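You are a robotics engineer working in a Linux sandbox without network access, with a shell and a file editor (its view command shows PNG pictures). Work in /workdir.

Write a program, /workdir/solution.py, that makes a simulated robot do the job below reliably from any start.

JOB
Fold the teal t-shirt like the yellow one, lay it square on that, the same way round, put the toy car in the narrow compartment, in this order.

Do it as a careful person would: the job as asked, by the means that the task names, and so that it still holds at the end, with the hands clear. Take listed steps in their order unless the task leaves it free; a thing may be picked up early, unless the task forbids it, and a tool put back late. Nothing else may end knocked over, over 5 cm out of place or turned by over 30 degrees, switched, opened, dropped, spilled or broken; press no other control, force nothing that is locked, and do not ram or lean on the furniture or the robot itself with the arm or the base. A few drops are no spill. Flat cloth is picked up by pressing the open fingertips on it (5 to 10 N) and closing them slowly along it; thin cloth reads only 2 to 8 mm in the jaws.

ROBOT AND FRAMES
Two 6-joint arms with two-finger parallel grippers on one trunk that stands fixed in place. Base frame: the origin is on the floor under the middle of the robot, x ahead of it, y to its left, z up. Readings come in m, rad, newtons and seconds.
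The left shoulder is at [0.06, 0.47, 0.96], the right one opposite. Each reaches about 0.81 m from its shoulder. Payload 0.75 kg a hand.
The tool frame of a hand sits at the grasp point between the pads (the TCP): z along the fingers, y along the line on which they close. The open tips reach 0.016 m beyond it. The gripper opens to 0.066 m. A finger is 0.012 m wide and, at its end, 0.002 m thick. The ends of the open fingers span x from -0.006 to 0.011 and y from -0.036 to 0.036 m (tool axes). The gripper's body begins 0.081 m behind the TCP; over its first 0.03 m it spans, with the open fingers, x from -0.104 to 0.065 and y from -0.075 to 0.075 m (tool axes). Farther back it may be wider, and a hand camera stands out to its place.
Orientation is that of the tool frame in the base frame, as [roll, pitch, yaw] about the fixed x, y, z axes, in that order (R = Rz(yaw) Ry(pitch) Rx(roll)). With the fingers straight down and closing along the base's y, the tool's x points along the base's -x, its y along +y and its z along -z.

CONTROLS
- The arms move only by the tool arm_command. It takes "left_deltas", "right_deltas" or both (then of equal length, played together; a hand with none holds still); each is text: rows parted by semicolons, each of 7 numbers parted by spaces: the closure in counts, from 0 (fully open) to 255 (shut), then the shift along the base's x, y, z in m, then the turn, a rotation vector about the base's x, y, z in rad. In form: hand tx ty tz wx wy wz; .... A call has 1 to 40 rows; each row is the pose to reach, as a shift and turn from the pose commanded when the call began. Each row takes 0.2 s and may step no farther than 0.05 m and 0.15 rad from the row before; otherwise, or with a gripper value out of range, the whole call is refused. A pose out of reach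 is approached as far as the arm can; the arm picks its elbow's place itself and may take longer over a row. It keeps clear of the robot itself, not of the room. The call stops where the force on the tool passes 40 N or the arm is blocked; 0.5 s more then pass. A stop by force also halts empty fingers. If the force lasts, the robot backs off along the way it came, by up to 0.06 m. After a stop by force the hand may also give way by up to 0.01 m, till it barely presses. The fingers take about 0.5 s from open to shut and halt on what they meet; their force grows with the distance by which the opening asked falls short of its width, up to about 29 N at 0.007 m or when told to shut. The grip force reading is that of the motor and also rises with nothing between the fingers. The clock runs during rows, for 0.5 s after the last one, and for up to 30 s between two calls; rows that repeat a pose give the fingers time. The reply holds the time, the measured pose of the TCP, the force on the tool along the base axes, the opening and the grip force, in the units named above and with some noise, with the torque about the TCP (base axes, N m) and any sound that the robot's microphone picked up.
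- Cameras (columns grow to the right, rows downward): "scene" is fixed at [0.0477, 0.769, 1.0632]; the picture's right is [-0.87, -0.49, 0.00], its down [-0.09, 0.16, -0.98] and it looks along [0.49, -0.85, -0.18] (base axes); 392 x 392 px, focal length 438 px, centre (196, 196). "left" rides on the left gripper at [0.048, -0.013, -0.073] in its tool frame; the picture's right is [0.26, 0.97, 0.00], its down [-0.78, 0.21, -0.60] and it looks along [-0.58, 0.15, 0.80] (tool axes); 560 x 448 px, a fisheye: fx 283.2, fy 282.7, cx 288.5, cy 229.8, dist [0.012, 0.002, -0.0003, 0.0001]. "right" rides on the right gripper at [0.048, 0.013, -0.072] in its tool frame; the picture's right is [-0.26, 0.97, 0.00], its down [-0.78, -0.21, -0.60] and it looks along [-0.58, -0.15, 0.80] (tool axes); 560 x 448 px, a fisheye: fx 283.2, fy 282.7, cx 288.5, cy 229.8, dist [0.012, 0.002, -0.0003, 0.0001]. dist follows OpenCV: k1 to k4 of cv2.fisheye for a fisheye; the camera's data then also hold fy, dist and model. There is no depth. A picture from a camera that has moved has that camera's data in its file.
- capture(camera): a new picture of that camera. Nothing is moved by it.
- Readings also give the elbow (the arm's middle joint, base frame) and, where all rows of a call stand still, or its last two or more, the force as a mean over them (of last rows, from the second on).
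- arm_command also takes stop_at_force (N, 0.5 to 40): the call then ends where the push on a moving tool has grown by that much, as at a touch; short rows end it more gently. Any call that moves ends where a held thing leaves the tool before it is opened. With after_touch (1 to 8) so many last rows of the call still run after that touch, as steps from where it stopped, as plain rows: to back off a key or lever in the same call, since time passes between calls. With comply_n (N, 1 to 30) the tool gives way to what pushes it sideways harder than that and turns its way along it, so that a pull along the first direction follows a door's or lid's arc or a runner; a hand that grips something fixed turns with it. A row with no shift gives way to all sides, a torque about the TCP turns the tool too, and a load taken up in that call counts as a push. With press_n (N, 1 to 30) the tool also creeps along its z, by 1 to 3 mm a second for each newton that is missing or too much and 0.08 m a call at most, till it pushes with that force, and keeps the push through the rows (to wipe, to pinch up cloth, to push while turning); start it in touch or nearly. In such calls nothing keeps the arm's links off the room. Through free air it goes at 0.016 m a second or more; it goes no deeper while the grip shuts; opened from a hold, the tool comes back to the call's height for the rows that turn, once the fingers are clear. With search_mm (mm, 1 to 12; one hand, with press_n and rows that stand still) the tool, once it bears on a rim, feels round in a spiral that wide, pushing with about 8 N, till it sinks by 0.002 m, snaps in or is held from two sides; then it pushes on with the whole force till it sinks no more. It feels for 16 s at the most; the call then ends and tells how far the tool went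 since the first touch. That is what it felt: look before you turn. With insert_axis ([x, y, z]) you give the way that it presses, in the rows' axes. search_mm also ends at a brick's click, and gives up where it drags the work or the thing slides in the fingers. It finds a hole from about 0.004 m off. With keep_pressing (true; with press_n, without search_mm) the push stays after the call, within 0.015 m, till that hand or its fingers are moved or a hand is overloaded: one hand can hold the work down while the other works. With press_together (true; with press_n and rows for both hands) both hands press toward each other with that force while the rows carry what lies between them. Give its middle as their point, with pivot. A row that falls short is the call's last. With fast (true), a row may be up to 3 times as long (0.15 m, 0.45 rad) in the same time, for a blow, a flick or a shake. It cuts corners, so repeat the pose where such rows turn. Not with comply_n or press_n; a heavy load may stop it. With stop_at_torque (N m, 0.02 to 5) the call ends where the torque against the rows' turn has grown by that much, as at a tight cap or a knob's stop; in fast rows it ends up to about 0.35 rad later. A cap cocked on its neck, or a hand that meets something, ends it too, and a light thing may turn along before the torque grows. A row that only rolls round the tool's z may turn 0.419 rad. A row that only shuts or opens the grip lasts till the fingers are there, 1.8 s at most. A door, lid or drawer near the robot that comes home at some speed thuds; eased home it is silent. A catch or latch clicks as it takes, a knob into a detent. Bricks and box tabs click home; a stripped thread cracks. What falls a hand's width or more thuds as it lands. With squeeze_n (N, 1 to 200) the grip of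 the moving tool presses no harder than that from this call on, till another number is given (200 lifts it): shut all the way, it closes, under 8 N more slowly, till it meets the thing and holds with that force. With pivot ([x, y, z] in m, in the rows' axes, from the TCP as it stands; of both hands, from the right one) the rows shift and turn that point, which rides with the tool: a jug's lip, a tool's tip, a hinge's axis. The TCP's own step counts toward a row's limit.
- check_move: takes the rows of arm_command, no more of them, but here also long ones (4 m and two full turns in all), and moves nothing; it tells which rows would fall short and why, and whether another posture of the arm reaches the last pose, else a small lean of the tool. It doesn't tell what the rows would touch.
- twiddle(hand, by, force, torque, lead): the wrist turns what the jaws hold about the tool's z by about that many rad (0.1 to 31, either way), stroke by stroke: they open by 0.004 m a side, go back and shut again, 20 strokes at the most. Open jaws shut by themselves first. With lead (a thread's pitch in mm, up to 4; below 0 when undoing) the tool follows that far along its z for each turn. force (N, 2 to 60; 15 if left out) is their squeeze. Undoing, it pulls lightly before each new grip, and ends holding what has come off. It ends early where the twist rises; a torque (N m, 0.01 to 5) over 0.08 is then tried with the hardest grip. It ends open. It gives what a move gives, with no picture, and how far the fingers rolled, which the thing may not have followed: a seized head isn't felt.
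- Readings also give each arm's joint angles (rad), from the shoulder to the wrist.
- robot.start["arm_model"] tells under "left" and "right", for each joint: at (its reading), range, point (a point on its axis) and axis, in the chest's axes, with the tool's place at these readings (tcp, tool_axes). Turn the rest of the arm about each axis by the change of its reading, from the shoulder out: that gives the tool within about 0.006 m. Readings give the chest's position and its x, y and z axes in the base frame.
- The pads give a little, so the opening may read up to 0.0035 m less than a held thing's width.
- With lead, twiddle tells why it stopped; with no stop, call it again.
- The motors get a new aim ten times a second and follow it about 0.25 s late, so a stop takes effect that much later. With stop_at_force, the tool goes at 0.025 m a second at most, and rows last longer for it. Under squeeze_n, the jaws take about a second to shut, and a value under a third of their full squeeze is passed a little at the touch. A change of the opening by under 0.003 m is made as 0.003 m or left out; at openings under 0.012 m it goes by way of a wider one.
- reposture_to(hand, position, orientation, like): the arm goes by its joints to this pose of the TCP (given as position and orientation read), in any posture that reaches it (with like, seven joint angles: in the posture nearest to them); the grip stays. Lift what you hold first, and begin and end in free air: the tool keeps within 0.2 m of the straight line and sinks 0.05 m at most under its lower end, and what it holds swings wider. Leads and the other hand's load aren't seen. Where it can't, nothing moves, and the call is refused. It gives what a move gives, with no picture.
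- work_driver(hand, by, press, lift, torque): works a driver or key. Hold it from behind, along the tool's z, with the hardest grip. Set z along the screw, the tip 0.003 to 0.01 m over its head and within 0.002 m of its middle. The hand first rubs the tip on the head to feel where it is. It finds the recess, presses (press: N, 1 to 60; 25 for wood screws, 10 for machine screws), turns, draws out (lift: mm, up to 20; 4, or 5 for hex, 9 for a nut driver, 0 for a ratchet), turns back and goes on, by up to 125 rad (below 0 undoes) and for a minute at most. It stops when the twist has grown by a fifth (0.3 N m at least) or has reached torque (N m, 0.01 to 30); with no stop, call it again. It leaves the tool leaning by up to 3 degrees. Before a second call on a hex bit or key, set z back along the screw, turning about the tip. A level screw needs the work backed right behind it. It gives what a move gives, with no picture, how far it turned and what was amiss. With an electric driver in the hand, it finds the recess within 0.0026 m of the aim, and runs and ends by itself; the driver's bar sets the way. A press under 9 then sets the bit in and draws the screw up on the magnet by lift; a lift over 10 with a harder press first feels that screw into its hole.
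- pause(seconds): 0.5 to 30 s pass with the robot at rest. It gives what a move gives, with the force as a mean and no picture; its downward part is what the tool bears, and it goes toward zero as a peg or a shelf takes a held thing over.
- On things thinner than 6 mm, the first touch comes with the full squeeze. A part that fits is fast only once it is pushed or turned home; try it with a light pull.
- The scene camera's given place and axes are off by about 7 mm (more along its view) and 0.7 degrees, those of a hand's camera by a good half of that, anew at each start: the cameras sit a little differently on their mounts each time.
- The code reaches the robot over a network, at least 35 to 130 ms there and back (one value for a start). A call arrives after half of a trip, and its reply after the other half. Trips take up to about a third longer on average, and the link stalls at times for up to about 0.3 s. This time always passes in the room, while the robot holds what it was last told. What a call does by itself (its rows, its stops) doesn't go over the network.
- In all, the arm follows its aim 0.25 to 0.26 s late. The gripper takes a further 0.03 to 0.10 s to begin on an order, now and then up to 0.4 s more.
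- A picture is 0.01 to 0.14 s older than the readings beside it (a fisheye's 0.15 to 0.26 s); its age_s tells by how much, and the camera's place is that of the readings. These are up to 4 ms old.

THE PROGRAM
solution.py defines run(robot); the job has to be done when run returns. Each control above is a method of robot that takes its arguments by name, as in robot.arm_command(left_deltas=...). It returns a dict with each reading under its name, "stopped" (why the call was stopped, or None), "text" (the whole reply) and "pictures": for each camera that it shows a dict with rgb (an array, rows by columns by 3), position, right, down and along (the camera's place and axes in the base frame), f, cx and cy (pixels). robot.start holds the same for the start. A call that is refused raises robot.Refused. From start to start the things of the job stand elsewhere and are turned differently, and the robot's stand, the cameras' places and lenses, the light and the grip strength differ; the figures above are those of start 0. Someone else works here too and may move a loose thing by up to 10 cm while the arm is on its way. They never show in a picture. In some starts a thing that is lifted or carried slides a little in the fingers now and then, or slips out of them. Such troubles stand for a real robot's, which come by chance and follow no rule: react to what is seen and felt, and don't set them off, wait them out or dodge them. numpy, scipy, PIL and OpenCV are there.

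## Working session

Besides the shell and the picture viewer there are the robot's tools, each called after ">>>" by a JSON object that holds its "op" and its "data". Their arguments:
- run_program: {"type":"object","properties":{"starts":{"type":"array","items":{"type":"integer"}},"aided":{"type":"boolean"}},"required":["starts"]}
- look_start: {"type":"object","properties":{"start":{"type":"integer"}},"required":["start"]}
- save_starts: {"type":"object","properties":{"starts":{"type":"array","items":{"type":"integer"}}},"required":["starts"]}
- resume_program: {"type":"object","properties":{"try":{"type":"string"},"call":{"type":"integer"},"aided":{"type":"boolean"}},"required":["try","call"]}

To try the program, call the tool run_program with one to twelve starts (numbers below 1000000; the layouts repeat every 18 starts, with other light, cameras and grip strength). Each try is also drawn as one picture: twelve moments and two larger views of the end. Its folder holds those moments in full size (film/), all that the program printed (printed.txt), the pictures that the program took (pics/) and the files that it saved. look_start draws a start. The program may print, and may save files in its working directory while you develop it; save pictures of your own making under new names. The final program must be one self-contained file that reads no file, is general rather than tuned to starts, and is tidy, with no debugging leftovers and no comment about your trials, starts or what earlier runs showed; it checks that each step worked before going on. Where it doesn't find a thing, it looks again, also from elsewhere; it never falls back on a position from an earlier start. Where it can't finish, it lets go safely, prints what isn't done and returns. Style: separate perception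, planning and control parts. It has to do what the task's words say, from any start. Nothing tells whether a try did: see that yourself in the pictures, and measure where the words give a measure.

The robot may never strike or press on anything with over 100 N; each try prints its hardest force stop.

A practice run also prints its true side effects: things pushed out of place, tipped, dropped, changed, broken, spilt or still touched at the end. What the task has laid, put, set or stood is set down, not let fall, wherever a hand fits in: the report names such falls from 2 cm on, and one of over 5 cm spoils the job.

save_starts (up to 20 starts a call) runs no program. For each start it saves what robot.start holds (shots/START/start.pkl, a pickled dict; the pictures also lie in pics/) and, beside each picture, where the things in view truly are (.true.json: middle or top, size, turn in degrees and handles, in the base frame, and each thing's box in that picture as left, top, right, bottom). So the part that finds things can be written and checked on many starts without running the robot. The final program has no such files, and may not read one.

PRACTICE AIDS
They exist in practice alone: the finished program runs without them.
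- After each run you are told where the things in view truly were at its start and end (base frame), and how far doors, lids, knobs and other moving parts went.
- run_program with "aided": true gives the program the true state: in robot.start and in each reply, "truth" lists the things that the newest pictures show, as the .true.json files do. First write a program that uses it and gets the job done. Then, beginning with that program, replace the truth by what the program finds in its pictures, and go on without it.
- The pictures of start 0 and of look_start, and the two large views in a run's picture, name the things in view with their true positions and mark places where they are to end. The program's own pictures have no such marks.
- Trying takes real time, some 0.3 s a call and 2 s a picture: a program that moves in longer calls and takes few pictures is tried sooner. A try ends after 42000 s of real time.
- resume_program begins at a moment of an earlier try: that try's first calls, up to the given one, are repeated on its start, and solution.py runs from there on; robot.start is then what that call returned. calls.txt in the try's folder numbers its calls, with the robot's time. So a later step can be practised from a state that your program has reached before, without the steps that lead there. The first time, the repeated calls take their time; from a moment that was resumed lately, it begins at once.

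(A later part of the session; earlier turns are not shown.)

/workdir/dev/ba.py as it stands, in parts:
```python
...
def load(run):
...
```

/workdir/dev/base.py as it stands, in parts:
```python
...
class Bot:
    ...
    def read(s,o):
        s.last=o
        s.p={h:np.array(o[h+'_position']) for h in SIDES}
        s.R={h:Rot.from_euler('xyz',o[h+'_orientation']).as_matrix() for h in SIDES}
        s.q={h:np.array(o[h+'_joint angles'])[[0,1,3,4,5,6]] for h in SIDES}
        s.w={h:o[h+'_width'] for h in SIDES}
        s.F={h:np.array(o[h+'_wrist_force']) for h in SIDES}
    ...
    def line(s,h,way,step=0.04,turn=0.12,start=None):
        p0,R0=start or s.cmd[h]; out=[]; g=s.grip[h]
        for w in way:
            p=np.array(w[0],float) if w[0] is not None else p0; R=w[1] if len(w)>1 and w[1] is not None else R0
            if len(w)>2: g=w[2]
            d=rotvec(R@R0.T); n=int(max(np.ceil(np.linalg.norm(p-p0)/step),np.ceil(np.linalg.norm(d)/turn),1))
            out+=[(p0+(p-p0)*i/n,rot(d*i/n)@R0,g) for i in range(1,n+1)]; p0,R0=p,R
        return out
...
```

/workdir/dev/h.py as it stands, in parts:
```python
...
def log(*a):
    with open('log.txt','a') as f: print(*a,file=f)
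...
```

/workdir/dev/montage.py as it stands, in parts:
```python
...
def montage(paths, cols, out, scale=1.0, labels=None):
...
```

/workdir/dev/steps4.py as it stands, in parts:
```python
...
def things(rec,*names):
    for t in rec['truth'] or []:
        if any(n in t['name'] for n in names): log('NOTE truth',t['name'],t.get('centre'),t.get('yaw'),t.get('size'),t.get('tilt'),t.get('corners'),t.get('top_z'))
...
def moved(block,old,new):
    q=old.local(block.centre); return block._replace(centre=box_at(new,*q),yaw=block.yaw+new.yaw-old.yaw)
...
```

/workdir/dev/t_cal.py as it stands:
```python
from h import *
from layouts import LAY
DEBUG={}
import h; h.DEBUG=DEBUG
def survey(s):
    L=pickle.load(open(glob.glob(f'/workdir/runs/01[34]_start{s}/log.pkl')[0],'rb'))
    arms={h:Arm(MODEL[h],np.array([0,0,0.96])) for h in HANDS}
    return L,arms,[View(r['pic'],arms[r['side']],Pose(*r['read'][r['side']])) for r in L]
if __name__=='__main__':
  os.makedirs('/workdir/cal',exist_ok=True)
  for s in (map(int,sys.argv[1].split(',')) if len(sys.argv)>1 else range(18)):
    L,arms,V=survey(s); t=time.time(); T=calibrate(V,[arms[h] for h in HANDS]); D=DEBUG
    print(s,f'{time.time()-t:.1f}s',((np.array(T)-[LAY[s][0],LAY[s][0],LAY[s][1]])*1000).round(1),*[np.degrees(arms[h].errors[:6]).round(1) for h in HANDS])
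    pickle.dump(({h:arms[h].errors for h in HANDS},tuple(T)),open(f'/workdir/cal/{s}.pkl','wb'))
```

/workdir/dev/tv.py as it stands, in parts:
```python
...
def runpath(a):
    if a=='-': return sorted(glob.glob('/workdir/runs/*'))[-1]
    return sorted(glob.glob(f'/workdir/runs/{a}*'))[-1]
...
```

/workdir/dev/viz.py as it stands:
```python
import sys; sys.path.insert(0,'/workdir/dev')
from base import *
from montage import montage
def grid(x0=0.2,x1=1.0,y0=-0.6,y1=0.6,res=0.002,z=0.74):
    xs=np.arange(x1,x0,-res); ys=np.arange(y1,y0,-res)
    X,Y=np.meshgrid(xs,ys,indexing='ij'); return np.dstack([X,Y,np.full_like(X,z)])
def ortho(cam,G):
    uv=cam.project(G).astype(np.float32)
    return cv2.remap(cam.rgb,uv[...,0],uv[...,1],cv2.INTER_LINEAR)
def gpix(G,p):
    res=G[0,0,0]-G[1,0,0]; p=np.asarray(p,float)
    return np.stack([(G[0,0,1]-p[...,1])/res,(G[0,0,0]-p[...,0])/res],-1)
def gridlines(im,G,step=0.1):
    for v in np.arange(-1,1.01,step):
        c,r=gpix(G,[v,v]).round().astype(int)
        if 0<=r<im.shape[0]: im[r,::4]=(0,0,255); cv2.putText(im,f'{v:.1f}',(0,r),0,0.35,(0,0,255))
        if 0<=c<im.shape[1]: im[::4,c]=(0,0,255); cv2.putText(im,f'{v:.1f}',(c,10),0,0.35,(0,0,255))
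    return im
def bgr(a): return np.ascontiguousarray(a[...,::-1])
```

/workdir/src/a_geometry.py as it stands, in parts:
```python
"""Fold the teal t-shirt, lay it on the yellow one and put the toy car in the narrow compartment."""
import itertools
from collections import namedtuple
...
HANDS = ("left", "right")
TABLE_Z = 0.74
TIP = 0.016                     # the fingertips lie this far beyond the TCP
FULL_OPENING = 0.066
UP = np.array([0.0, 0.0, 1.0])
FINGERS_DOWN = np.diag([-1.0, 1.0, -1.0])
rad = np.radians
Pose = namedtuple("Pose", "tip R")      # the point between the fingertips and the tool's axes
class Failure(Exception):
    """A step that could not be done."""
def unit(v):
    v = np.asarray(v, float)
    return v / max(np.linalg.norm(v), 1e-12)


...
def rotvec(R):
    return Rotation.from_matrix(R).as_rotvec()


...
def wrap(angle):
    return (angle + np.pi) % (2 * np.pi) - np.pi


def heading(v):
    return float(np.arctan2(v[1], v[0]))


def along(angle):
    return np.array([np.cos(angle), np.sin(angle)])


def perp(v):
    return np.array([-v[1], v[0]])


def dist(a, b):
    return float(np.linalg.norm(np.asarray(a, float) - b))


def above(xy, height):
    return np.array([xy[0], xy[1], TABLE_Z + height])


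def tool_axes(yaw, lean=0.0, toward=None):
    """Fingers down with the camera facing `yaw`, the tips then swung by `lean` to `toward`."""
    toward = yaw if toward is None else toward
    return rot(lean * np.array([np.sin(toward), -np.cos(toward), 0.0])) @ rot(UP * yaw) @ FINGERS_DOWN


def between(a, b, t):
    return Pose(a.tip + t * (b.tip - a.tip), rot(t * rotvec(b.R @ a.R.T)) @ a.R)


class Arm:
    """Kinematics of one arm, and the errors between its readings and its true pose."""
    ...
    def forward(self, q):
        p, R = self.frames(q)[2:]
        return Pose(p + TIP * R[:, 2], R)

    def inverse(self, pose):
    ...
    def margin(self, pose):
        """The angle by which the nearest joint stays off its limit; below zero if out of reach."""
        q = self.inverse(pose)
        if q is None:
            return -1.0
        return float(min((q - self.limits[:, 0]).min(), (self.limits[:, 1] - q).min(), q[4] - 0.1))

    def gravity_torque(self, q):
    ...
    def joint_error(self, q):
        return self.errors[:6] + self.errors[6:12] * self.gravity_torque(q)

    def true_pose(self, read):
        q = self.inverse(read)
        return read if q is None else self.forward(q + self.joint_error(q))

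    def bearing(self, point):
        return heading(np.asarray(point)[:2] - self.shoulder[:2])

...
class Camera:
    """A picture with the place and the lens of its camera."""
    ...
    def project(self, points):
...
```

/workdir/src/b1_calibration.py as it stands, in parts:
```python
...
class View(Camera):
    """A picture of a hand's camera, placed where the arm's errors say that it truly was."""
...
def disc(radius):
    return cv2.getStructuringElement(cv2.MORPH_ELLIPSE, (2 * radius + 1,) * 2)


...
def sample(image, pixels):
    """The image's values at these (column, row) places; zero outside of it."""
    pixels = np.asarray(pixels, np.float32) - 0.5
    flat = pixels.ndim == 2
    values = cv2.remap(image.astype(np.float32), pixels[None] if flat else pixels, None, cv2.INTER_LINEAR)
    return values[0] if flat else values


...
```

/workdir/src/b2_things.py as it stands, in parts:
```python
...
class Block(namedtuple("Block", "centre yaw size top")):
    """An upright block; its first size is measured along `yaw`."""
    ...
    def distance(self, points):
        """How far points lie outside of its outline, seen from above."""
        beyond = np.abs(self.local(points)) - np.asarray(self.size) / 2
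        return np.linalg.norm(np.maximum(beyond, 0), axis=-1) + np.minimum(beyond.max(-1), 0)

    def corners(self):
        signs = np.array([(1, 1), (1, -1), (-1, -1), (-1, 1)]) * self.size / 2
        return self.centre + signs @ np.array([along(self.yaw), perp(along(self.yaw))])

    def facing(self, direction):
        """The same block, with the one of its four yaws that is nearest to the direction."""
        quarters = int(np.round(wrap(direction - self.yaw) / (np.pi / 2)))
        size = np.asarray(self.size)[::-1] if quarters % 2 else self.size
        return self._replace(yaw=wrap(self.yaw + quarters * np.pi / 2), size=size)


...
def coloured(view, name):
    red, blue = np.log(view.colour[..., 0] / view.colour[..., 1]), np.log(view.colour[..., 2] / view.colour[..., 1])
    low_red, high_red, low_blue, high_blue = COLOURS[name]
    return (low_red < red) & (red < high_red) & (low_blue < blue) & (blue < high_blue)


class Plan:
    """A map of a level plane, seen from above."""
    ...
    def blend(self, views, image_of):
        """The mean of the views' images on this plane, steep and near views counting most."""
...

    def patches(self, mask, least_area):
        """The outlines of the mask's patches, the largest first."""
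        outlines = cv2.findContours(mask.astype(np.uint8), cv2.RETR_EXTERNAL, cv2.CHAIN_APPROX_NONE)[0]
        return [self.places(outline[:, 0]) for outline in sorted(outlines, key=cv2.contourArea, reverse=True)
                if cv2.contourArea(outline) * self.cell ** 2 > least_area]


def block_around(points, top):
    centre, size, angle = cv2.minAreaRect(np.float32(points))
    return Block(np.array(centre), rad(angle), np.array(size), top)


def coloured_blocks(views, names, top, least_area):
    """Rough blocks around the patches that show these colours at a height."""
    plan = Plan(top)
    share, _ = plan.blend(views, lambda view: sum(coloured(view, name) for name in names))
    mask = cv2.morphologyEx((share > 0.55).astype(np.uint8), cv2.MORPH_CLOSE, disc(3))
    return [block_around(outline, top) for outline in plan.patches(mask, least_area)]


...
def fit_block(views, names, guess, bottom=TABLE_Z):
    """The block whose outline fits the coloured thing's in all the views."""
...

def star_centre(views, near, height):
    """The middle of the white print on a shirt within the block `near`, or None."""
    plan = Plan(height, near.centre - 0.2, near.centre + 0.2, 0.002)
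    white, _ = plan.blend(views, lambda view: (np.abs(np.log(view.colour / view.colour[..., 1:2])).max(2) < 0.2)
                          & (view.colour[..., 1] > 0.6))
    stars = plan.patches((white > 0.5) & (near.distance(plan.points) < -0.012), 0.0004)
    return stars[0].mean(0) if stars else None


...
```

```bash
cd /workdir; tail -32 runs/046*/log.txt | grep -v "^  " | cut -c1-420 | tail -26; python3 - <<'EOF'
import sys; sys.path.insert(0,'/workdir/dev')
from tv import *
L=pickle.load(open(runpath('046')+'/log.pkl','rb')); ims=[]
for i in (0,1): ims.append(cv2.resize(bgr(L[i]['pic']['rgb'])[:,56:504],(400,400)))
for i in (2,3):
    r=L[i]; c=Camera(r['pic']); P=Pose(*r['read']['left']); ax=P.R[:,1] if i==2 else P.R[:,0]
    s,t=np.meshgrid(np.linspace(-0.12,0.12,400),np.linspace(-0.21,0.03,400)); G=P.tip+s[...,None]*ax+t[...,None]*P.R[:,2]
    uv=c.project(G).astype(np.float32); im=bgr(cv2.remap(c.rgb,uv[...,0],uv[...,1],cv2.INTER_CUBIC))
    for k in range(0,400,33): cv2.line(im,(int(200+(k//33-6)*33.33),0),(int(200+(k//33-6)*33.33),400),(0,0,255),1); cv2.line(im,(0,int(350-k//33*33.33)),(400,int(350-k//33*33.33)),(0,0,255),1)
    ims.append(im)
montage(ims,4,'/workdir/dev/t.png',1,list('0123'))
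EOF
```

```text
NOTE Pose(tip=array([0.2698, 0.4005, 0.9187]), R=array([[-0.5046,  0.8633, -0.0034],
NOTE Pose(tip=array([0.2694, 0.3998, 0.9189]), R=array([[ 0.8629,  0.5053, -0.0063],
NOTE time_s: 19.6
left_position: [0.633, 0.3933, 0.9258]
left_orientation: [3.115, 0.038, 0.522]
left_wrist_force: [-21.9, 2.7, -3.4]
left_ft_torque: [-0.06, -0.29, -0.02]
left_width: 0.0659
left_finger_force: 0.1
left_joint angles: [0.119, 1.021, 0.0, 0.353, 0.044, 1.784, -2.494]
left_elbow: [0.345, 0.436, 1.0661]
left hand out of reach, approached as far as the arm can: row 9 (row 9: the arm is stretched; short by 0.039 m and 0.0 rad)
right_position: [0.4079, -0.2839, 0.8103]
right_orientation: [-3.11, 0.433, -2.623]
right_wrist_force: [10.9, 4.1, -6.2]
right_ft_torque: [-0.17, 0.33, -0.07]
right_width: 0.0659
right_finger_force: 0.1
right_joint angles: [0.504, 0.26, 0.0, 2.255, -0.138, 0.195, 0.122]
right_elbow: [0.178, -0.405, 1.2349]
left joints allow a turn about the tool's z of: [0.524, -5.411]
chest position: [-0.0001, 0.0, 0.9602]
chest axes: [[1.0, 0.0, 0.0], [0.0, 1.0, 0.0], [0.0, 0.0, 1.0]] None ['stopped', 'text', 'time_s', 'left_position', 'left_orientation', 'left_wrist_force', 'left_ft_torque', 'left_width', 'left_finger_force', 'left_joint angles', 'left_elbow', 'left hand out of reach, approached as far as the arm can', 'right_position', 'right_orientation', 'right_wrist_force', 'right_ft_torque', 'right_width', 'right_finger_force', 
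NOTE [0.4563, 0.3967, 0.9231]
```

View /workdir/dev/t.png

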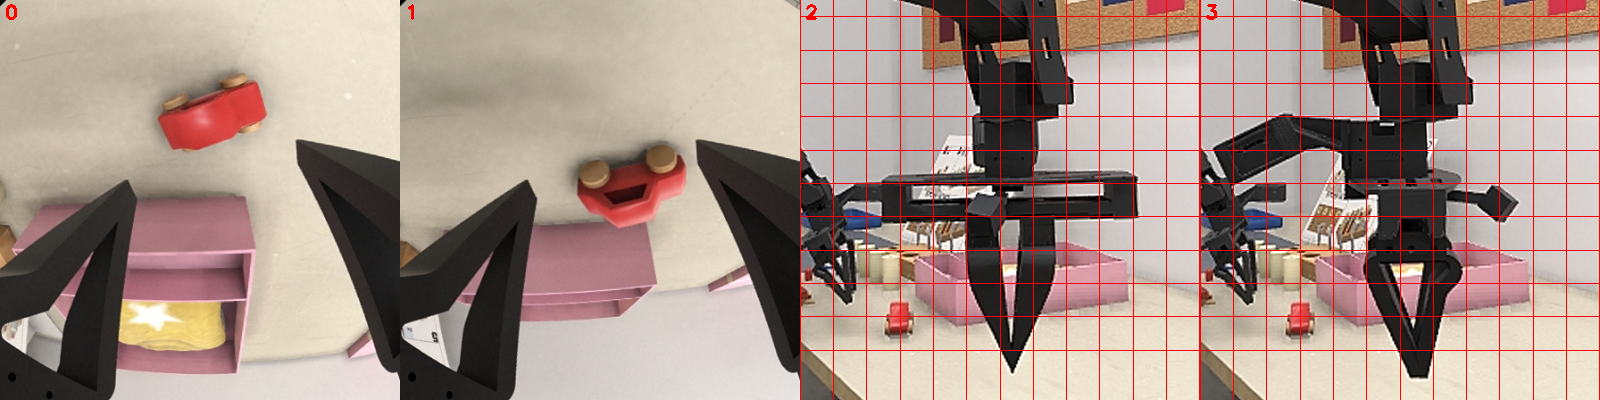

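```bash
cd /workdir; cp -r src dev/src_old; ls runs/*/survey.pkl; ls runs/004_start*/ | head -12; ls -d runs/00[3-9]* | tr '\n' ' '; sed -n 1,14p dev/t_th.py; cat dev/t_w.py; python3 - <<'EOF'
import pickle,numpy as np
np.set_printoptions(precision=3,suppress=True)
for s in (0,2,3,5,11,17): print(s,{k:v for k,v in pickle.load(open(f'/workdir/cal/w{s}.pkl','rb')).items() if k in('pile','comp')})
m=pickle.load(open('/workdir/shots/0/start.pkl','rb'))['arm_model']['left']; print(np.degrees(m['range']).round())
EOF
```

```text
runs/023_start0/survey.pkl
runs/023_start11/survey.pkl
runs/023_start17/survey.pkl
runs/023_start2/survey.pkl
runs/023_start3/survey.pkl
runs/023_start5/survey.pkl
runs/004_start0/:
ba.pkl
cal.pkl
calls.txt
film
film.png
log.pkl
pics
printed.txt
solution.py

runs/004_start5/:
runs/003_start0 runs/004_start0 runs/004_start5 runs/004_start9 runs/005_start0 runs/006_start0 runs/007_start0 runs/008_start0 runs/009_start0 from t_col import *
for s in map(int,sys.argv[1].split(',')):
    L,arms,V,T=calsurvey(s); tr=truths(L); t=time.time()
    pile=find_pile(V); box=find_box(V,pile); comp=find_compartment(V,box); car=find_car(V); lid=find_lid(V,box)
    def e(b,n,off=0,per=360):
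        if b is None: return 'NONE'
        t=tr.get(n) or dict(centre=[0.865+LAY[s][0],0.29+LAY[s][1]],yaw=2); c=t.get('centre') or t.get('top')
        return f"{((b.centre-c[:2])*1000).round(0)} {(np.degrees(b.yaw)-t['yaw']-off+per/2)%per-per/2:.1f} {(b.size*1000).round(0)} {b.top*1000:.0f}"
    print(s,f'{time.time()-t:.0f}s','P',e(pile,'folded yellow t-shirt',90),'| B',e(box,'pink gift box',90),'| N',e(comp,'narrow compartment',90),'| C',e(car,'toy car',0,180),'| L',e(lid,'pink lid',0,90))
from t_cal import *
Ws=eval(sys.argv[2]); S=eval(sys.argv[1]); out=[[] for _ in Ws]
for s in S:
    L,arms,V=survey(s); DEBUG.clear()
    for k,W in enumerate(Ws):
        DEBUG['W']=W
        for a in arms.values(): a.errors=np.zeros(18)
        for v in V: v.place()
        t=time.time(); T=calibrate(V,[arms[h] for h in HANDS])
        tips=[((arms[h].true_pose(P).tip-P.tip)*1000) for h,sg in zip(HANDS,(1,-1)) for P in (Pose(np.array([0.45,0.25*sg,0.75]),tool_axes(0)),)]
        out[k].append(np.r_[(np.array(T)-[LAY[s][0],LAY[s][0],LAY[s][1]])*1000,tips[0],tips[1],time.time()-t])
pickle.dump(out,open(f'/tmp/w{S[0]}.pkl','wb'))
0 {'pile': (array([ 0.749, -0.297]), np.float64(0.14398269584940415), array([0.176, 0.163]), np.float64(0.7820797132065759)), 'comp': (array([ 0.601, -0.319]), np.float64(0.13683971739363177), array([0.056, 0.208]), np.float64(0.8066009931371336))}
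2 {'pile': (array([ 0.654, -0.293]), np.float64(-0.06904335901987446), array([0.178, 0.161]), np.float64(0.7819872883432857)), 'comp': (array([ 0.505, -0.287]), np.float64(-0.0371887160850255), array([0.058, 0.21 ]), np.float64(0.809536564721604))}
3 {'pile': (array([ 0.637, -0.275]), np.float64(0.24539509538511783), array([0.177, 0.162]), np.float64(0.7815668071094697)), 'comp': (array([ 0.494, -0.312]), np.float64(0.25541356975782437), array([0.06, 0.21]), np.float64(0.8031009719513214))}
5 {'pile': (array([ 0.558, -0.104]), np.float64(-0.3044379763291154), array([0.18 , 0.159]), np.float64(0.7817085077796658)), 'comp': (array([ 0.411, -0.059]), np.float64(-0.2651289212554184), array([0.058, 0.207]), np.float64(0.8047933864390964))}
11 {'pile': (array([ 0.741, -0.33 ]), np.float64(-0.46753479493186), array([0.174, 0.155]), np.float64(0.7819844773005077)), 'comp': (array([ 0.61 , -0.265]), np.float64(-0.44063558723679375), array([0.056, 0.206]), np.float64(0.8049094841261576))}
17 {'pile': (array([ 0.63 , -0.352]), np.float64(0.11785007046187923), array([0.176, 0.162]), np.float64(0.781832188957447)), 'comp': (array([ 0.484, -0.371]), np.float64(0.11497926728212748), array([0.06 , 0.209]), np.float64(0.8047885194029939))}
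[[-175.  175.]
 [-104.   70.]
 [   0.    0.]
 [   2.  178.]
 [-175.  175.]
 [-105.  126.]
 [-175.  175.]]
```

```bash
cd /workdir; python3 - <<'EOF'
import re
p='src/b2_things.py'; s=open(p).read()
s=s.replace('''    def corners(self):
        signs = np.array([(1, 1), (1, -1), (-1, -1), (-1, 1)]) * self.size / 2
        return self.centre + signs @ np.array([along(self.yaw), perp(along(self.yaw))])
''','''    def at(self, offsets):
        """The places that lie so far ahead and to the left of its middle."""
        return self.centre + np.asarray(offsets) @ np.array([along(self.yaw), perp(along(self.yaw))])

    def corners(self):
        return self.at(np.array([(1, 1), (1, -1), (-1, -1), (-1, 1)]) * self.size / 2)

    def carried(self, old, new):
        """Where this block is once the block `old`, which holds it, has become `new`."""
        return self._replace(centre=new.at(old.local(self.centre)), yaw=self.yaw + new.yaw - old.yaw)
''')
a=s.index('def star_centre'); s=s[:a]+'''def star_centre(views, outline, height):
    """The middle of the white print on the shirt within this outline, or None."""
    plan = Plan(height, outline.min(0) - 0.02, outline.max(0) + 0.02, 0.002)
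    white, _ = plan.blend(views, lambda view: (np.abs(np.log(view.colour / view.colour[..., 1:2])).max(2) < 0.2)
                          & (view.colour[..., 1] > 0.6))
    stars = plan.patches((white > 0.5) & (cv2.erode(plan.filled(outline), disc(6)) > 0), 0.0004)
    return stars[0].mean(0) if stars else None


BOX_HEIGHT, PILE_HEIGHT, CAR_HEIGHT = 0.068, 0.042, 0.03
CAR_BODY, CAR_SIZE = (0.067, 0.024), (0.074, 0.041)


def find_pile(views):
    """The yellow shirt, its yaw pointing to its collar."""
    top = TABLE_Z + PILE_HEIGHT
    blocks = coloured_blocks(views, ["yellow"], top, 0.015)
    if not blocks:
        return None
    steep = sorted(views, key=lambda view: unit(np.append(blocks[0].centre, top) - view.p)[2])
    pile = fit_block(steep[:3], ["yellow"], blocks[0], top - 0.012)
    star = star_centre(views, pile.corners(), top)
    return None if star is None else pile.facing(heading(pile.centre - star))


def find_box(views, pile, contents=("yellow",)):
    """The box that the pile lies in, its yaw pointing from its narrow compartment to the pile."""
    colours = ["pink", *contents]
    blocks = coloured_blocks(views, colours, TABLE_Z + BOX_HEIGHT, 0.03)
    blocks = [block for block in blocks if block.distance(pile.centre) < 0]
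    if not blocks:
        return None
    box = fit_block(views, colours, fit_block(views, colours, blocks[0]))
    lengthwise = along(box.yaw + np.argmax(box.size) * np.pi / 2)
    return box.facing(heading(lengthwise * np.sign(lengthwise @ along(pile.yaw))))


def find_compartment(views, box, pile):
    """The narrow compartment: it lies between the box's end and the bright top of the divider."""
    plan = Plan(box.top, box.centre - 0.2, box.centre + 0.2, 0.002)
    brightness, seen = plan.blend(views, lambda view: view.colour[..., 2] * coloured(view, "pink"))
    local = box.local(plan.points)
    inside = seen & (np.abs(local[..., 1]) < 0.4 * box.size[1])
    widths = 2 * box.local(pile.centre)[0] + np.arange(-0.016, 0.025, 0.002)
    profile = np.array([brightness[inside & (np.abs(local[..., 0] + box.size[0] / 2 - width) < 0.0015)].mean()
                        for width in widths])
    width = widths[np.argmax(profile - ndimage.grey_opening(profile, 7))]
    return Block(box.at(((width - box.size[0]) / 2, 0)), box.yaw, np.array([width, box.size[1]]) - 0.006, box.top)


def find_car(views):
    """The red thing that has the toy car's size, its yaw pointing along it."""
    cars = []
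    for block in coloured_blocks(views, ["red"], TABLE_Z + CAR_HEIGHT, 0.0008):
        block = fit_block(views, ["red"], block, TABLE_Z + 0.008)
        cars.append(block.facing(block.yaw + np.argmax(block.size) * np.pi / 2))
    car = min(cars, key=lambda car: dist(car.size, CAR_BODY), default=None)
    return car._replace(size=np.array(CAR_SIZE)) if car and dist(car.size, CAR_BODY) < 0.022 else None


def free_room(views, car):
    """Places on the table, and how far each lies from all things but the car."""
    plan = Plan(TABLE_Z + 0.01)
    bare, seen = plan.blend(views, lambda view: (np.abs(np.log(view.colour / view.colour[..., 1:2])).max(2) < 0.09)
                            & (np.abs(np.log(view.colour[..., 1])) < 0.4))
    taken = ((bare < 0.5) | ~seen) & (car.distance(plan.points) > 0.025)
    taken = cv2.morphologyEx(taken.astype(np.uint8), cv2.MORPH_OPEN, disc(1))
    return plan.points[..., :2].reshape(-1, 2), ndimage.distance_transform_edt(taken == 0).ravel() * plan.cell
'''
s=s.replace('''    def patches(self, mask, least_area):''','''    def filled(self, outline):
        mask = np.zeros(self.points.shape[:2], np.uint8)
        return cv2.fillPoly(mask, [np.int32(np.round(self.pixels(outline)))], 1)

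    def patches(self, mask, least_area):''')
open(p,'w').write(s)
EOF
cat > src/b3_shirt.py <<'EOF'
# =====================================================================================
# Perception: the teal shirt
# =====================================================================================

Corner = namedtuple("Corner", "place inward sharpness")


class Shirt(namedtuple("Shirt", "outline star whole")):
    """The lying shirt: its outline (counter-clockwise, a point every 2 mm), the middle of its print
    if that shows, and whether all of the outline was in sight."""

    def block(self, direction):
        return block_around(self.outline, TABLE_Z).facing(direction)

    def fill(self):
        """The share of its block that it covers."""
        return cv2.contourArea(np.float32(self.outline)) / np.prod(self.block(0.0).size)

    def corners(self, side=0.03):
        """The outline's jutting corners; `sharpness` is the angle by which the outline turns there."""
        steps, outline = int(side / 0.002), self.outline
        before, after = outline - np.roll(outline, steps, 0), np.roll(outline, -steps, 0) - outline
        turn = wrap(np.arctan2(after[:, 1], after[:, 0]) - np.arctan2(before[:, 1], before[:, 0]))
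        peaks = (turn == ndimage.maximum_filter1d(turn, 2 * steps, mode="wrap")) & (turn > rad(30))
        return [Corner(outline[i], unit(unit(after[i]) - unit(before[i])), turn[i]) for i in np.nonzero(peaks)[0]]

    def corner_near(self, place):
        near = [c for c in self.corners(0.024) if c.sharpness > rad(45) and dist(c.place, place) < 0.035]
        return min(near, key=lambda c: dist(c.place, place), default=None)

    def nearest(self, place):
        return self.outline[np.argmin(np.linalg.norm(self.outline - place, axis=1))]

    def sides(self, block, ahead):
        """Its left and its right edge, so far ahead of the middle of its block."""
        local = block.local(self.outline)
        across = local[np.abs(local[:, 0] - ahead) < 0.005, 1]
        return block.at([(ahead, across.max()), (ahead, across.min())])


def find_shirt(views, height):
    """The shirt whose edges lie at this height over the table, or None."""
    plan = Plan(TABLE_Z + height, (0.1, -0.55), (0.95, 0.7), 0.002)
    share, seen = plan.blend(views, lambda view: coloured(view, "teal"))
    outlines = plan.patches(cv2.morphologyEx((share > 0.7).astype(np.uint8), cv2.MORPH_CLOSE, disc(2)), 0.006)
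    if not outlines:
        return None
    outline = outlines[0] if cv2.contourArea(np.float32(outlines[0]), True) > 0 else outlines[0][::-1]
    outline = ndimage.gaussian_filter1d(outline, 1.0, axis=0, mode="wrap")
    run = np.r_[0, np.cumsum(np.linalg.norm(np.roll(outline, -1, 0) - outline, axis=1))]
    outline = np.c_[tuple(np.interp(np.arange(0, run[-1], 0.002), run[:-1], line, period=run[-1])
                          for line in outline.T)]
    rim = cv2.dilate(plan.filled(outline), disc(4)) - cv2.erode(plan.filled(outline), disc(1))
    return Shirt(outline, star_centre(views, outline, TABLE_Z + height), bool(seen[rim > 0].all()))


def hanging_ends(views, holder):
    """The ends of the hanging shirt, the lowest first: for each, its middle 2 cm above its tip."""
    offsets = np.arange(-0.14, 0.141, 0.004)
    heights = np.arange(holder[2] - 0.5, holder[2] - 0.15, 0.004)
    space = np.stack(np.meshgrid(holder[0] + offsets, holder[1] + offsets, heights, indexing="ij"), -1)
    possible, witnesses = np.ones(space.shape[:3], bool), np.zeros(space.shape[:3])
    for view in views:
        pixels = view.project(space.reshape(-1, len(heights), 3))
        teal = cv2.dilate(coloured(view, "teal").astype(np.uint8), disc(1))
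        teal, seen = (sample(image, pixels).reshape(possible.shape) > 0.5 for image in (teal, ~view.hidden))
        possible &= teal | ~seen
        witnesses += teal
    labels, count = ndimage.label(possible & (witnesses >= 2))
    if not count:
        return []
    cloth = labels == 1 + np.argmax(np.bincount(labels.ravel())[1:])
    underside = np.where(cloth.any(2), cloth.argmax(2), len(heights))
    ends = []
    for level in range(underside.min(), underside.min() + 12):
        lobes = ndimage.label(underside <= level + 5, np.ones((3, 3)))[0]
        for lobe in np.unique(lobes[underside == level]):
            if underside[lobes == lobe].min() == level:
                ends.append(np.append(space[lobes == lobe, 0, :2].mean(0), heights[0] + 0.004 * level + 0.016))
    return ends


# The shirt's pattern: across from its middle line, and up from its hem.
HEM_CORNER, ARMPIT, SLEEVE_TIP, SHOULDER = np.array([(0.135, 0.0), (0.146, 0.217), (0.231, 0.272), (0.128, 0.332)])
SLEEVE = [ARMPIT, (0.182, 0.202), SLEEVE_TIP, SHOULDER]
COLLAR = [(0.056, 0.368), (0.05, 0.376), (0.025, 0.364), (0.0, 0.362)]
MIRROR = np.array([-1.0, 1.0])


def stitched(corners):
    """Points every 6 mm along a line through the corners."""
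    corners = np.array(corners, float)
    return np.concatenate([np.linspace(a, b, int(dist(a, b) / 0.006) + 1, endpoint=False)
                           for a, b in zip(corners, corners[1:])])


OPEN_SLEEVE = stitched([(0.144, 0.18)] + SLEEVE + COLLAR[:1])
OPEN_SIDE = stitched([(0.0, 0.0), HEM_CORNER] + SLEEVE + COLLAR)
OPEN_TOP = stitched([(0.142, 0.14)] + SLEEVE + COLLAR + [MIRROR * p for p in COLLAR[-2::-1] + [SHOULDER]])


class Lie(namedtuple("Lie", "origin angle fit")):
    """How the pattern lies on the table, and the share of it that the outline bears out."""

    def axes(self):
        return np.array([along(self.angle), perp(along(self.angle))])

    def table(self, points):
        return self.origin + np.asarray(points) @ self.axes()

    def pattern(self, places):
        return (np.asarray(places)[..., :2] - self.origin) @ self.axes().T


def fit_pattern(shirt, part, tip=SLEEVE_TIP):
    """Where a part of the pattern fits the shirt's outline best; `tip` is a corner of that part."""
    tree = cKDTree(shirt.outline)

    def gaps(x):
        return tree.query(Lie(x[:2], x[2], 0).table(part))[0]

    tries = [np.append(corner.place - Lie(0.0, angle, 0).table(tip), angle)
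             for corner in shirt.corners() for angle in rad(np.arange(0, 360, 6))]
    tries.sort(key=lambda x: np.minimum(gaps(x), 0.025).sum())
    fits = [minimize(lambda x: np.log1p((gaps(x) / 0.005) ** 2).sum(), x, method="Nelder-Mead",
                     options={"initial_simplex": x + np.r_[np.zeros((1, 3)), np.diag([0.01, 0.01, 0.06])],
                              "xatol": 3e-4, "fatol": 0.1}) for x in tries[:4]]
    if not fits:
        return Lie(np.zeros(2), 0.0, 0.0)
    x = min(fits, key=lambda fit: fit.fun).x
    return Lie(x[:2], wrap(x[2]), float(np.mean(gaps(x) < 0.012)))


def open_sleeve_tips(shirt):
    """The corners that are the tips of sleeves lying flat."""
    tips = []
    for side in (np.ones(2), MIRROR):
        lie = fit_pattern(shirt, OPEN_SLEEVE * side, SLEEVE_TIP * side)
        if lie.fit > 0.95:
            tips.append(shirt.corner_near(lie.table(SLEEVE_TIP * side)))
    return [tip for tip in tips if tip]


def folded_edge(shirt, lie):
    """How far from the middle line the side opposite the open one ends, from the hem to the shoulder."""
    points = lie.pattern(shirt.outline)
    return np.array([-points[np.abs(points[:, 1] - up) < 0.004, 0].min(initial=0.0)
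                     for up in np.linspace(0.03, 0.32, 16)])
EOF
cat > src/c_planning.py <<'EOF'
# =====================================================================================
# Planning: poses
# =====================================================================================

HAND_HULL = np.array([(0.065, 0.0, -0.09), (0.03, 0.075, -0.097), (0.03, -0.075, -0.097), (-0.03, 0.075, -0.097),
                      (-0.03, -0.075, -0.097), (0.0, 0.06, -0.06), (0.0, -0.06, -0.06), (-0.115, 0.0, -0.125)])
GOOD_MARGIN = 0.15
SIDES = {"left": 1, "right": -1}
REST = {h: Pose(np.array([0.36, 0.3 * side, 1.08]), FINGERS_DOWN) for h, side in SIDES.items()}


def raised(pose, height):
    return Pose(pose.tip + UP * height, pose.R)


def backed(pose, distance):
    return Pose(pose.tip - pose.R[:, 2] * distance, pose.R)


def yaw_of(pose):
    return heading(-perp(pose.R[:2, 1]))


def nearer_way_round(yaw, direction):
    """The yaw or its opposite, whichever is nearer to the direction."""
    return direction + wrap(2 * (yaw - direction)) / 2


def reaching(arm, tip, yaw, toward=None, least=0.0):
    """The pose at `tip` that leans least, toward the arm's bearing unless told otherwise."""
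    tip = np.asarray(tip, float)
    toward = arm.bearing(tip) if toward is None else toward
    most = 50 + 400 * np.clip(tip[2] - TABLE_Z - 0.04, 0, 0.15)
    poses = [Pose(tip, tool_axes(yaw, lean, toward)) for lean in np.arange(least, rad(most), rad(2))]
    return max(poses, key=lambda pose: min(arm.margin(pose), GOOD_MARGIN))


def sidelong(arm, tip, yaw, toward, lean=rad(40)):
    """A pose that leans this way, or as nearly so as the arm's reach allows."""
    sense = np.sign(wrap(arm.bearing(tip) - toward))
    poses = [Pose(tip, tool_axes(yaw, lean + more, toward + sense * swing))
             for swing in rad(np.arange(0, 50, 5)) for more in rad([0, 5, 10])]
    return max(poses, key=lambda pose: min(arm.margin(pose), 0.1))


def pinching(arm, place, yaw, height=0.0):
    """The pose for a pinch: it leans only so that both fingertips stay level."""
    toward = nearer_way_round(yaw, arm.bearing(place))
    R = reaching(arm, above(place, height - 0.012), yaw, toward).R
    return Pose(above(place, height) + 0.006 * np.clip(R[2, 0] / 0.15, -1, 1) * R[:, 0], R)


def scooping(edge, inward, yaw, depth, height, opening):
    """A pose leaning over an edge, its lower fingertip at that depth within the edge and that height."""
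    R = tool_axes(yaw, rad(40), inward)
    return Pose(above(edge + along(inward) * depth, height) + R[:, 1] * np.sign(R[2, 1]) * opening / 2, R)


def viewing(arm, target, height, yaw):
    """A pose whose camera sees the target from that height, clear of the fingers."""
    wanted = np.asarray(target)[:2] - along(yaw) * (0.25 * height - 0.048)
    tip = above(arm.shoulder[:2] + unit(wanted - arm.shoulder[:2]) * np.clip(arm.radius(wanted), 0.25, 0.56),
                height - 0.089)
    return reaching(arm, tip, yaw, least=np.arctan2(max(arm.radius(wanted) - 0.56, 0), height))


def survey_poses(shift):
    """Poses of both hands whose pictures, taken together, show the table from many sides."""
    plan = [((0.36, 0.30, 1.12), 0, 0, 0), ((0.44, 0.42, 1.05), 60, 0, 0), ((0.42, 0.38, 1.0), 20, 25, -90),
            ((0.40, 0.25, 1.0), -20, 25, 90), ((0.34, 0.2, 0.92), -10, 0, 0), ((0.42, 0.26, 1.10), -80, 0, 0),
            ((0.56, 0.25, 1.08), -150, 22, -25), ((0.52, 0.22, 1.05), -30, 15, -25)]
    return [{h: Pose((np.array(tip) + shift) * [1, side, 1], tool_axes(rad(yaw * side), rad(lean), rad(toward * side)))
             for h, side in SIDES.items()} for tip, yaw, lean, toward in plan]


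# =====================================================================================
# Planning: unfolding and folding
# =====================================================================================

Bench = namedtuple("Bench", "near right left")      # the part of the table where the shirt is folded
STRIP_WIDTH, STRIP_LENGTH = 0.162, 0.385
HANGING_END_Z, HANGING_LENGTH = 0.93, 0.41
NEAREST_X = 0.265                                   # the hands keep this far from the trunk


def bench_on(table):
    return Bench(table.near, min(-0.05, table.left - 0.39), table.left)


def ways_through(arms, legs, yaws):
    """Poses for both hands; a leg gives each hand's x, y, height and, unless it is the usual one, yaw."""
    return {h: [reaching(arms[h], above(leg[i][:2], leg[i][2]), (*leg[i], yaws[i])[3]) for leg in legs]
            for i, h in enumerate(HANDS)}


def corner_to_lift(arm, shirt, bench, attempt):
    """The corner to lift the shirt by: a sleeve's tip if one is known, else sharp corners in turn."""
    def usable(corner):
        return (arm.radius(corner.place) < 0.67 and corner.place[0] > bench.near + 0.005
                and bench.right - 0.03 < corner.place[1] < bench.left)

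    corners = sorted(filter(usable, shirt.corners()), key=lambda c: arm.radius(c.place) + (c.sharpness < rad(60)))
    tips = [tip for tip in open_sleeve_tips(shirt) if usable(tip)] if attempt else []
    choice = tips or corners[:3]
    return choice[attempt % len(choice)] if choice else None


def corner_pinch(arm, corner, depth):
    place = corner.place + depth * corner.inward
    return pinching(arm, place, nearer_way_round(heading(corner.inward), arm.bearing(place)))


def hanging_place(bench):
    return np.array([max(bench.near + 0.14, 0.42), bench.right + 0.17])


def hoisting(arm, start, bench):
    place = hanging_place(bench)
    return [raised(start, 0.04),
            reaching(arm, np.append((start.tip[:2] + place) / 2, 1.1), arm.bearing(place), least=rad(30)),
            reaching(arm, np.append(place, HANGING_END_Z + HANGING_LENGTH), arm.bearing(place), least=rad(60))]


def round_the_hanging_end(arm, bench):
    """Three poses on an arc round the hanging shirt's end, looking at it."""
    place = hanging_place(bench)
    ways = arm.bearing(place) + rad([45, 0, -40])
    return [Pose(np.append(place + [0, -0.03] - along(way) * 0.18, HANGING_END_Z + 0.04), tool_axes(way, rad(lean)))
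            for way, lean in zip(ways, (65, 42, 65))]


def taking_the_end(arm, bench, end):
    pose = Pose(end, tool_axes(arm.bearing(hanging_place(bench)) - rad(35), rad(78)))
    return [backed(pose, distance) for distance in (0.06, 0.02, -0.008)]


def diagonal_lay(arms, bench, span):
    """Stretch the shirt between the hands, then lay it down while drawing it toward the robot."""
    x, y = np.clip(bench.near + 0.015, 0.27, 0.35), min(bench.right + 0.05, bench.left - 0.41)
    start = hanging_place(bench)[0] + 0.03
    legs = [((start, y + 0.33, 0.5), (start, y + 0.03, 0.26))]
    legs += [((x + ahead, y + span - 0.02, height), (x + ahead, y, height))
             for ahead, height in ((0.23, 0.335), (0.275, 0.305), (0.195, 0.215), (0.035, 0.06), (0.0, 0.02))]
    return ways_through(arms, legs, rad([-45, 60]))


def shoulder_pinch(arm, shirt, lie, depth):
    """A pinch on the shoulder, beside the collar, where the first fold is to run."""
    points = lie.pattern(shirt.outline)
    top = points[np.abs(points[:, 0] - 0.105) < 0.004, 1].max()
    return pinching(arm, lie.table((0.105, top - depth)), lie.angle)


def curtain_lay(arms, bench, held):
    """Lift the shirt by a shoulder and a hem corner and lay it out flat, the held side folded over.

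    Gives both hands' ways, and the right hand's further way that turns the hem corner over."""
    left, right = held["left"].tip, held["right"].tip
    x, y, span = max(bench.near + 0.03, 0.29), bench.right + 0.012, dist(left[:2], right[:2])
    far, yaws = min(x + 0.44, 0.795), (0.0, rad(65))
    yaw = yaw_of(held["left"])
    legs = [((left[0] - 0.01, left[1], 0.05, yaw), (right[0] + 0.005, right[1] + 0.003, 0.04)),
            ((x + 0.2, y + span - 0.02, 0.26, yaw / 2), (x + 0.08, y, 0.24))]
    for x_left, up_left, x_right, up_right in (
            (far - 0.16, 0.375, far - 0.24, 0.36), (far, 0.345, far - 0.10, 0.32), (x + 0.36, 0.29, x + 0.31, 0.26),
            (x + 0.28, 0.245, x + 0.255, 0.21), (x + 0.15, 0.14, x + 0.13, 0.125),
            (x + 0.02, 0.035, x - 0.005, 0.045), (x, 0.018, x - 0.03, 0.025)):
        apart = np.sqrt(span ** 2 - (x_left - x_right) ** 2 - (up_left - up_right) ** 2)
        legs.append(((x_left, y + apart, up_left), (x_right, y, up_right)))
    turning = [reaching(arms["right"], above((x + ahead, y), height), yaws[1])
               for ahead, height in ((-0.015, 0.045), (0.012, 0.045), (0.03, 0.03), (0.04, 0.016))]
    return ways_through(arms, legs, yaws), turning


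def hem_pinch(arm, corner, depth):
    return pinching(arm, corner.place + depth * corner.inward, heading(corner.inward) - np.pi / 2)


def sleeve_pinch(arm, shirt, lie, depth):
    """A pinch on the sleeve's upper edge near its tip, with the wrist wound up for turning it over."""
    outward = unit(lie.table(SLEEVE_TIP) - lie.table(SHOULDER))
    place = shirt.nearest(lie.table(SLEEVE_TIP) - 0.03 * outward) - depth * perp(outward)
    return pinching(arm, place, min(heading(outward) + np.pi, arm.bearing(place) + rad(160)))


def side_fold(arms, lie, held, crease):
    """Fold the open side over at the crease; the left hand rolls so that the sleeve turns over with it."""
    left, right = (lie.pattern(held[h].tip) for h in HANDS)
    sleeve, hem = left[0] - crease, max(right[0] - crease, 0.04)
    yaws = [yaw_of(held[h]) % (2 * np.pi) for h in HANDS]
    ways = {h: [] for h in HANDS}
    for out, up, up_hem, rolled in ((0.97, 0.2, 0.015, 0.0), (0.6, 0.65, 0.035, 0.25), (0.05, 0.98, 0.048, 0.5),
                                    (-0.4, 0.88, 0.045, 0.75), (-0.75, 0.55, 0.033, 0.95), (-0.97, 0.2, 0.018, 1.0)):
        yaw = yaws[0] + rolled * (lie.angle + rad(30) - yaws[0])
        tip = above(lie.table((crease + out * sleeve, left[1])), up * sleeve)
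        ways["left"].append(sidelong(arms["left"], tip, yaw, lie.angle - np.pi / 2, rad(35)) if rolled
                            else Pose(tip, held["left"].R))
        tip = above(lie.table((right[0] - hem + out * hem, right[1])), up_hem)
        ways["right"].append(reaching(arms["right"], tip, yaws[1]))
    return ways


def strip_swing(arm, bench, strip):
    """Draw the strip round by its hem end, on an arc, till the collar points to the robot."""
    radius, start, end = 0.205, strip.yaw - np.pi, rad(-10)
    first = strip.at((0.085 - strip.size[0] / 2 + radius, 0))
    last = np.array([min(bench.near + 0.317, 0.655), 0.12]) - radius * along(end)
    poses = []
    for share in np.linspace(0, 1, 9):
        angle, pivot = start + share * (end - start), first + min(share / 0.375, 1) * (last - first)
        poses.append(pinching(arm, pivot + radius * along(angle), angle, 0.005))
    return poses


def side_scoops(block, edges):
    """For each hand its edge, the heading that leads in from there, and its yaw."""
    return {h: (edge, block.yaw - side * np.pi / 2, block.yaw) for (h, side), edge in zip(SIDES.items(), edges)}


FLIP_HOLD = 0.085       # how far from the collar the strip is held for the last fold


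def collar_flip(arms, bench, strip, edges):
    """Draw the strip back, then roll its collar half over the hem half, low, so that the sides stay folded."""
    hold = np.mean(edges, 0)
    back = hold[0] - max(bench.near - 0.08, NEAREST_X)
    end = strip.size[0] - FLIP_HOLD - back - 0.08
    legs = [(0.0, 0.02, 0.0), (0.015 - back, 0.025, 0.0), (-back, 0.06, 0.28), (0.01 - back, 0.07, 0.55),
            (0.05 - back, 0.07, 0.83), (0.11 - back, 0.068, 1.0), (end - 0.025, 0.055, 1.0), (end, 0.028, 1.0)]
    ways, ahead = {}, along(strip.yaw)
    for (h, side), edge, roll in zip(SIDES.items(), edges, rad([170, -145])):
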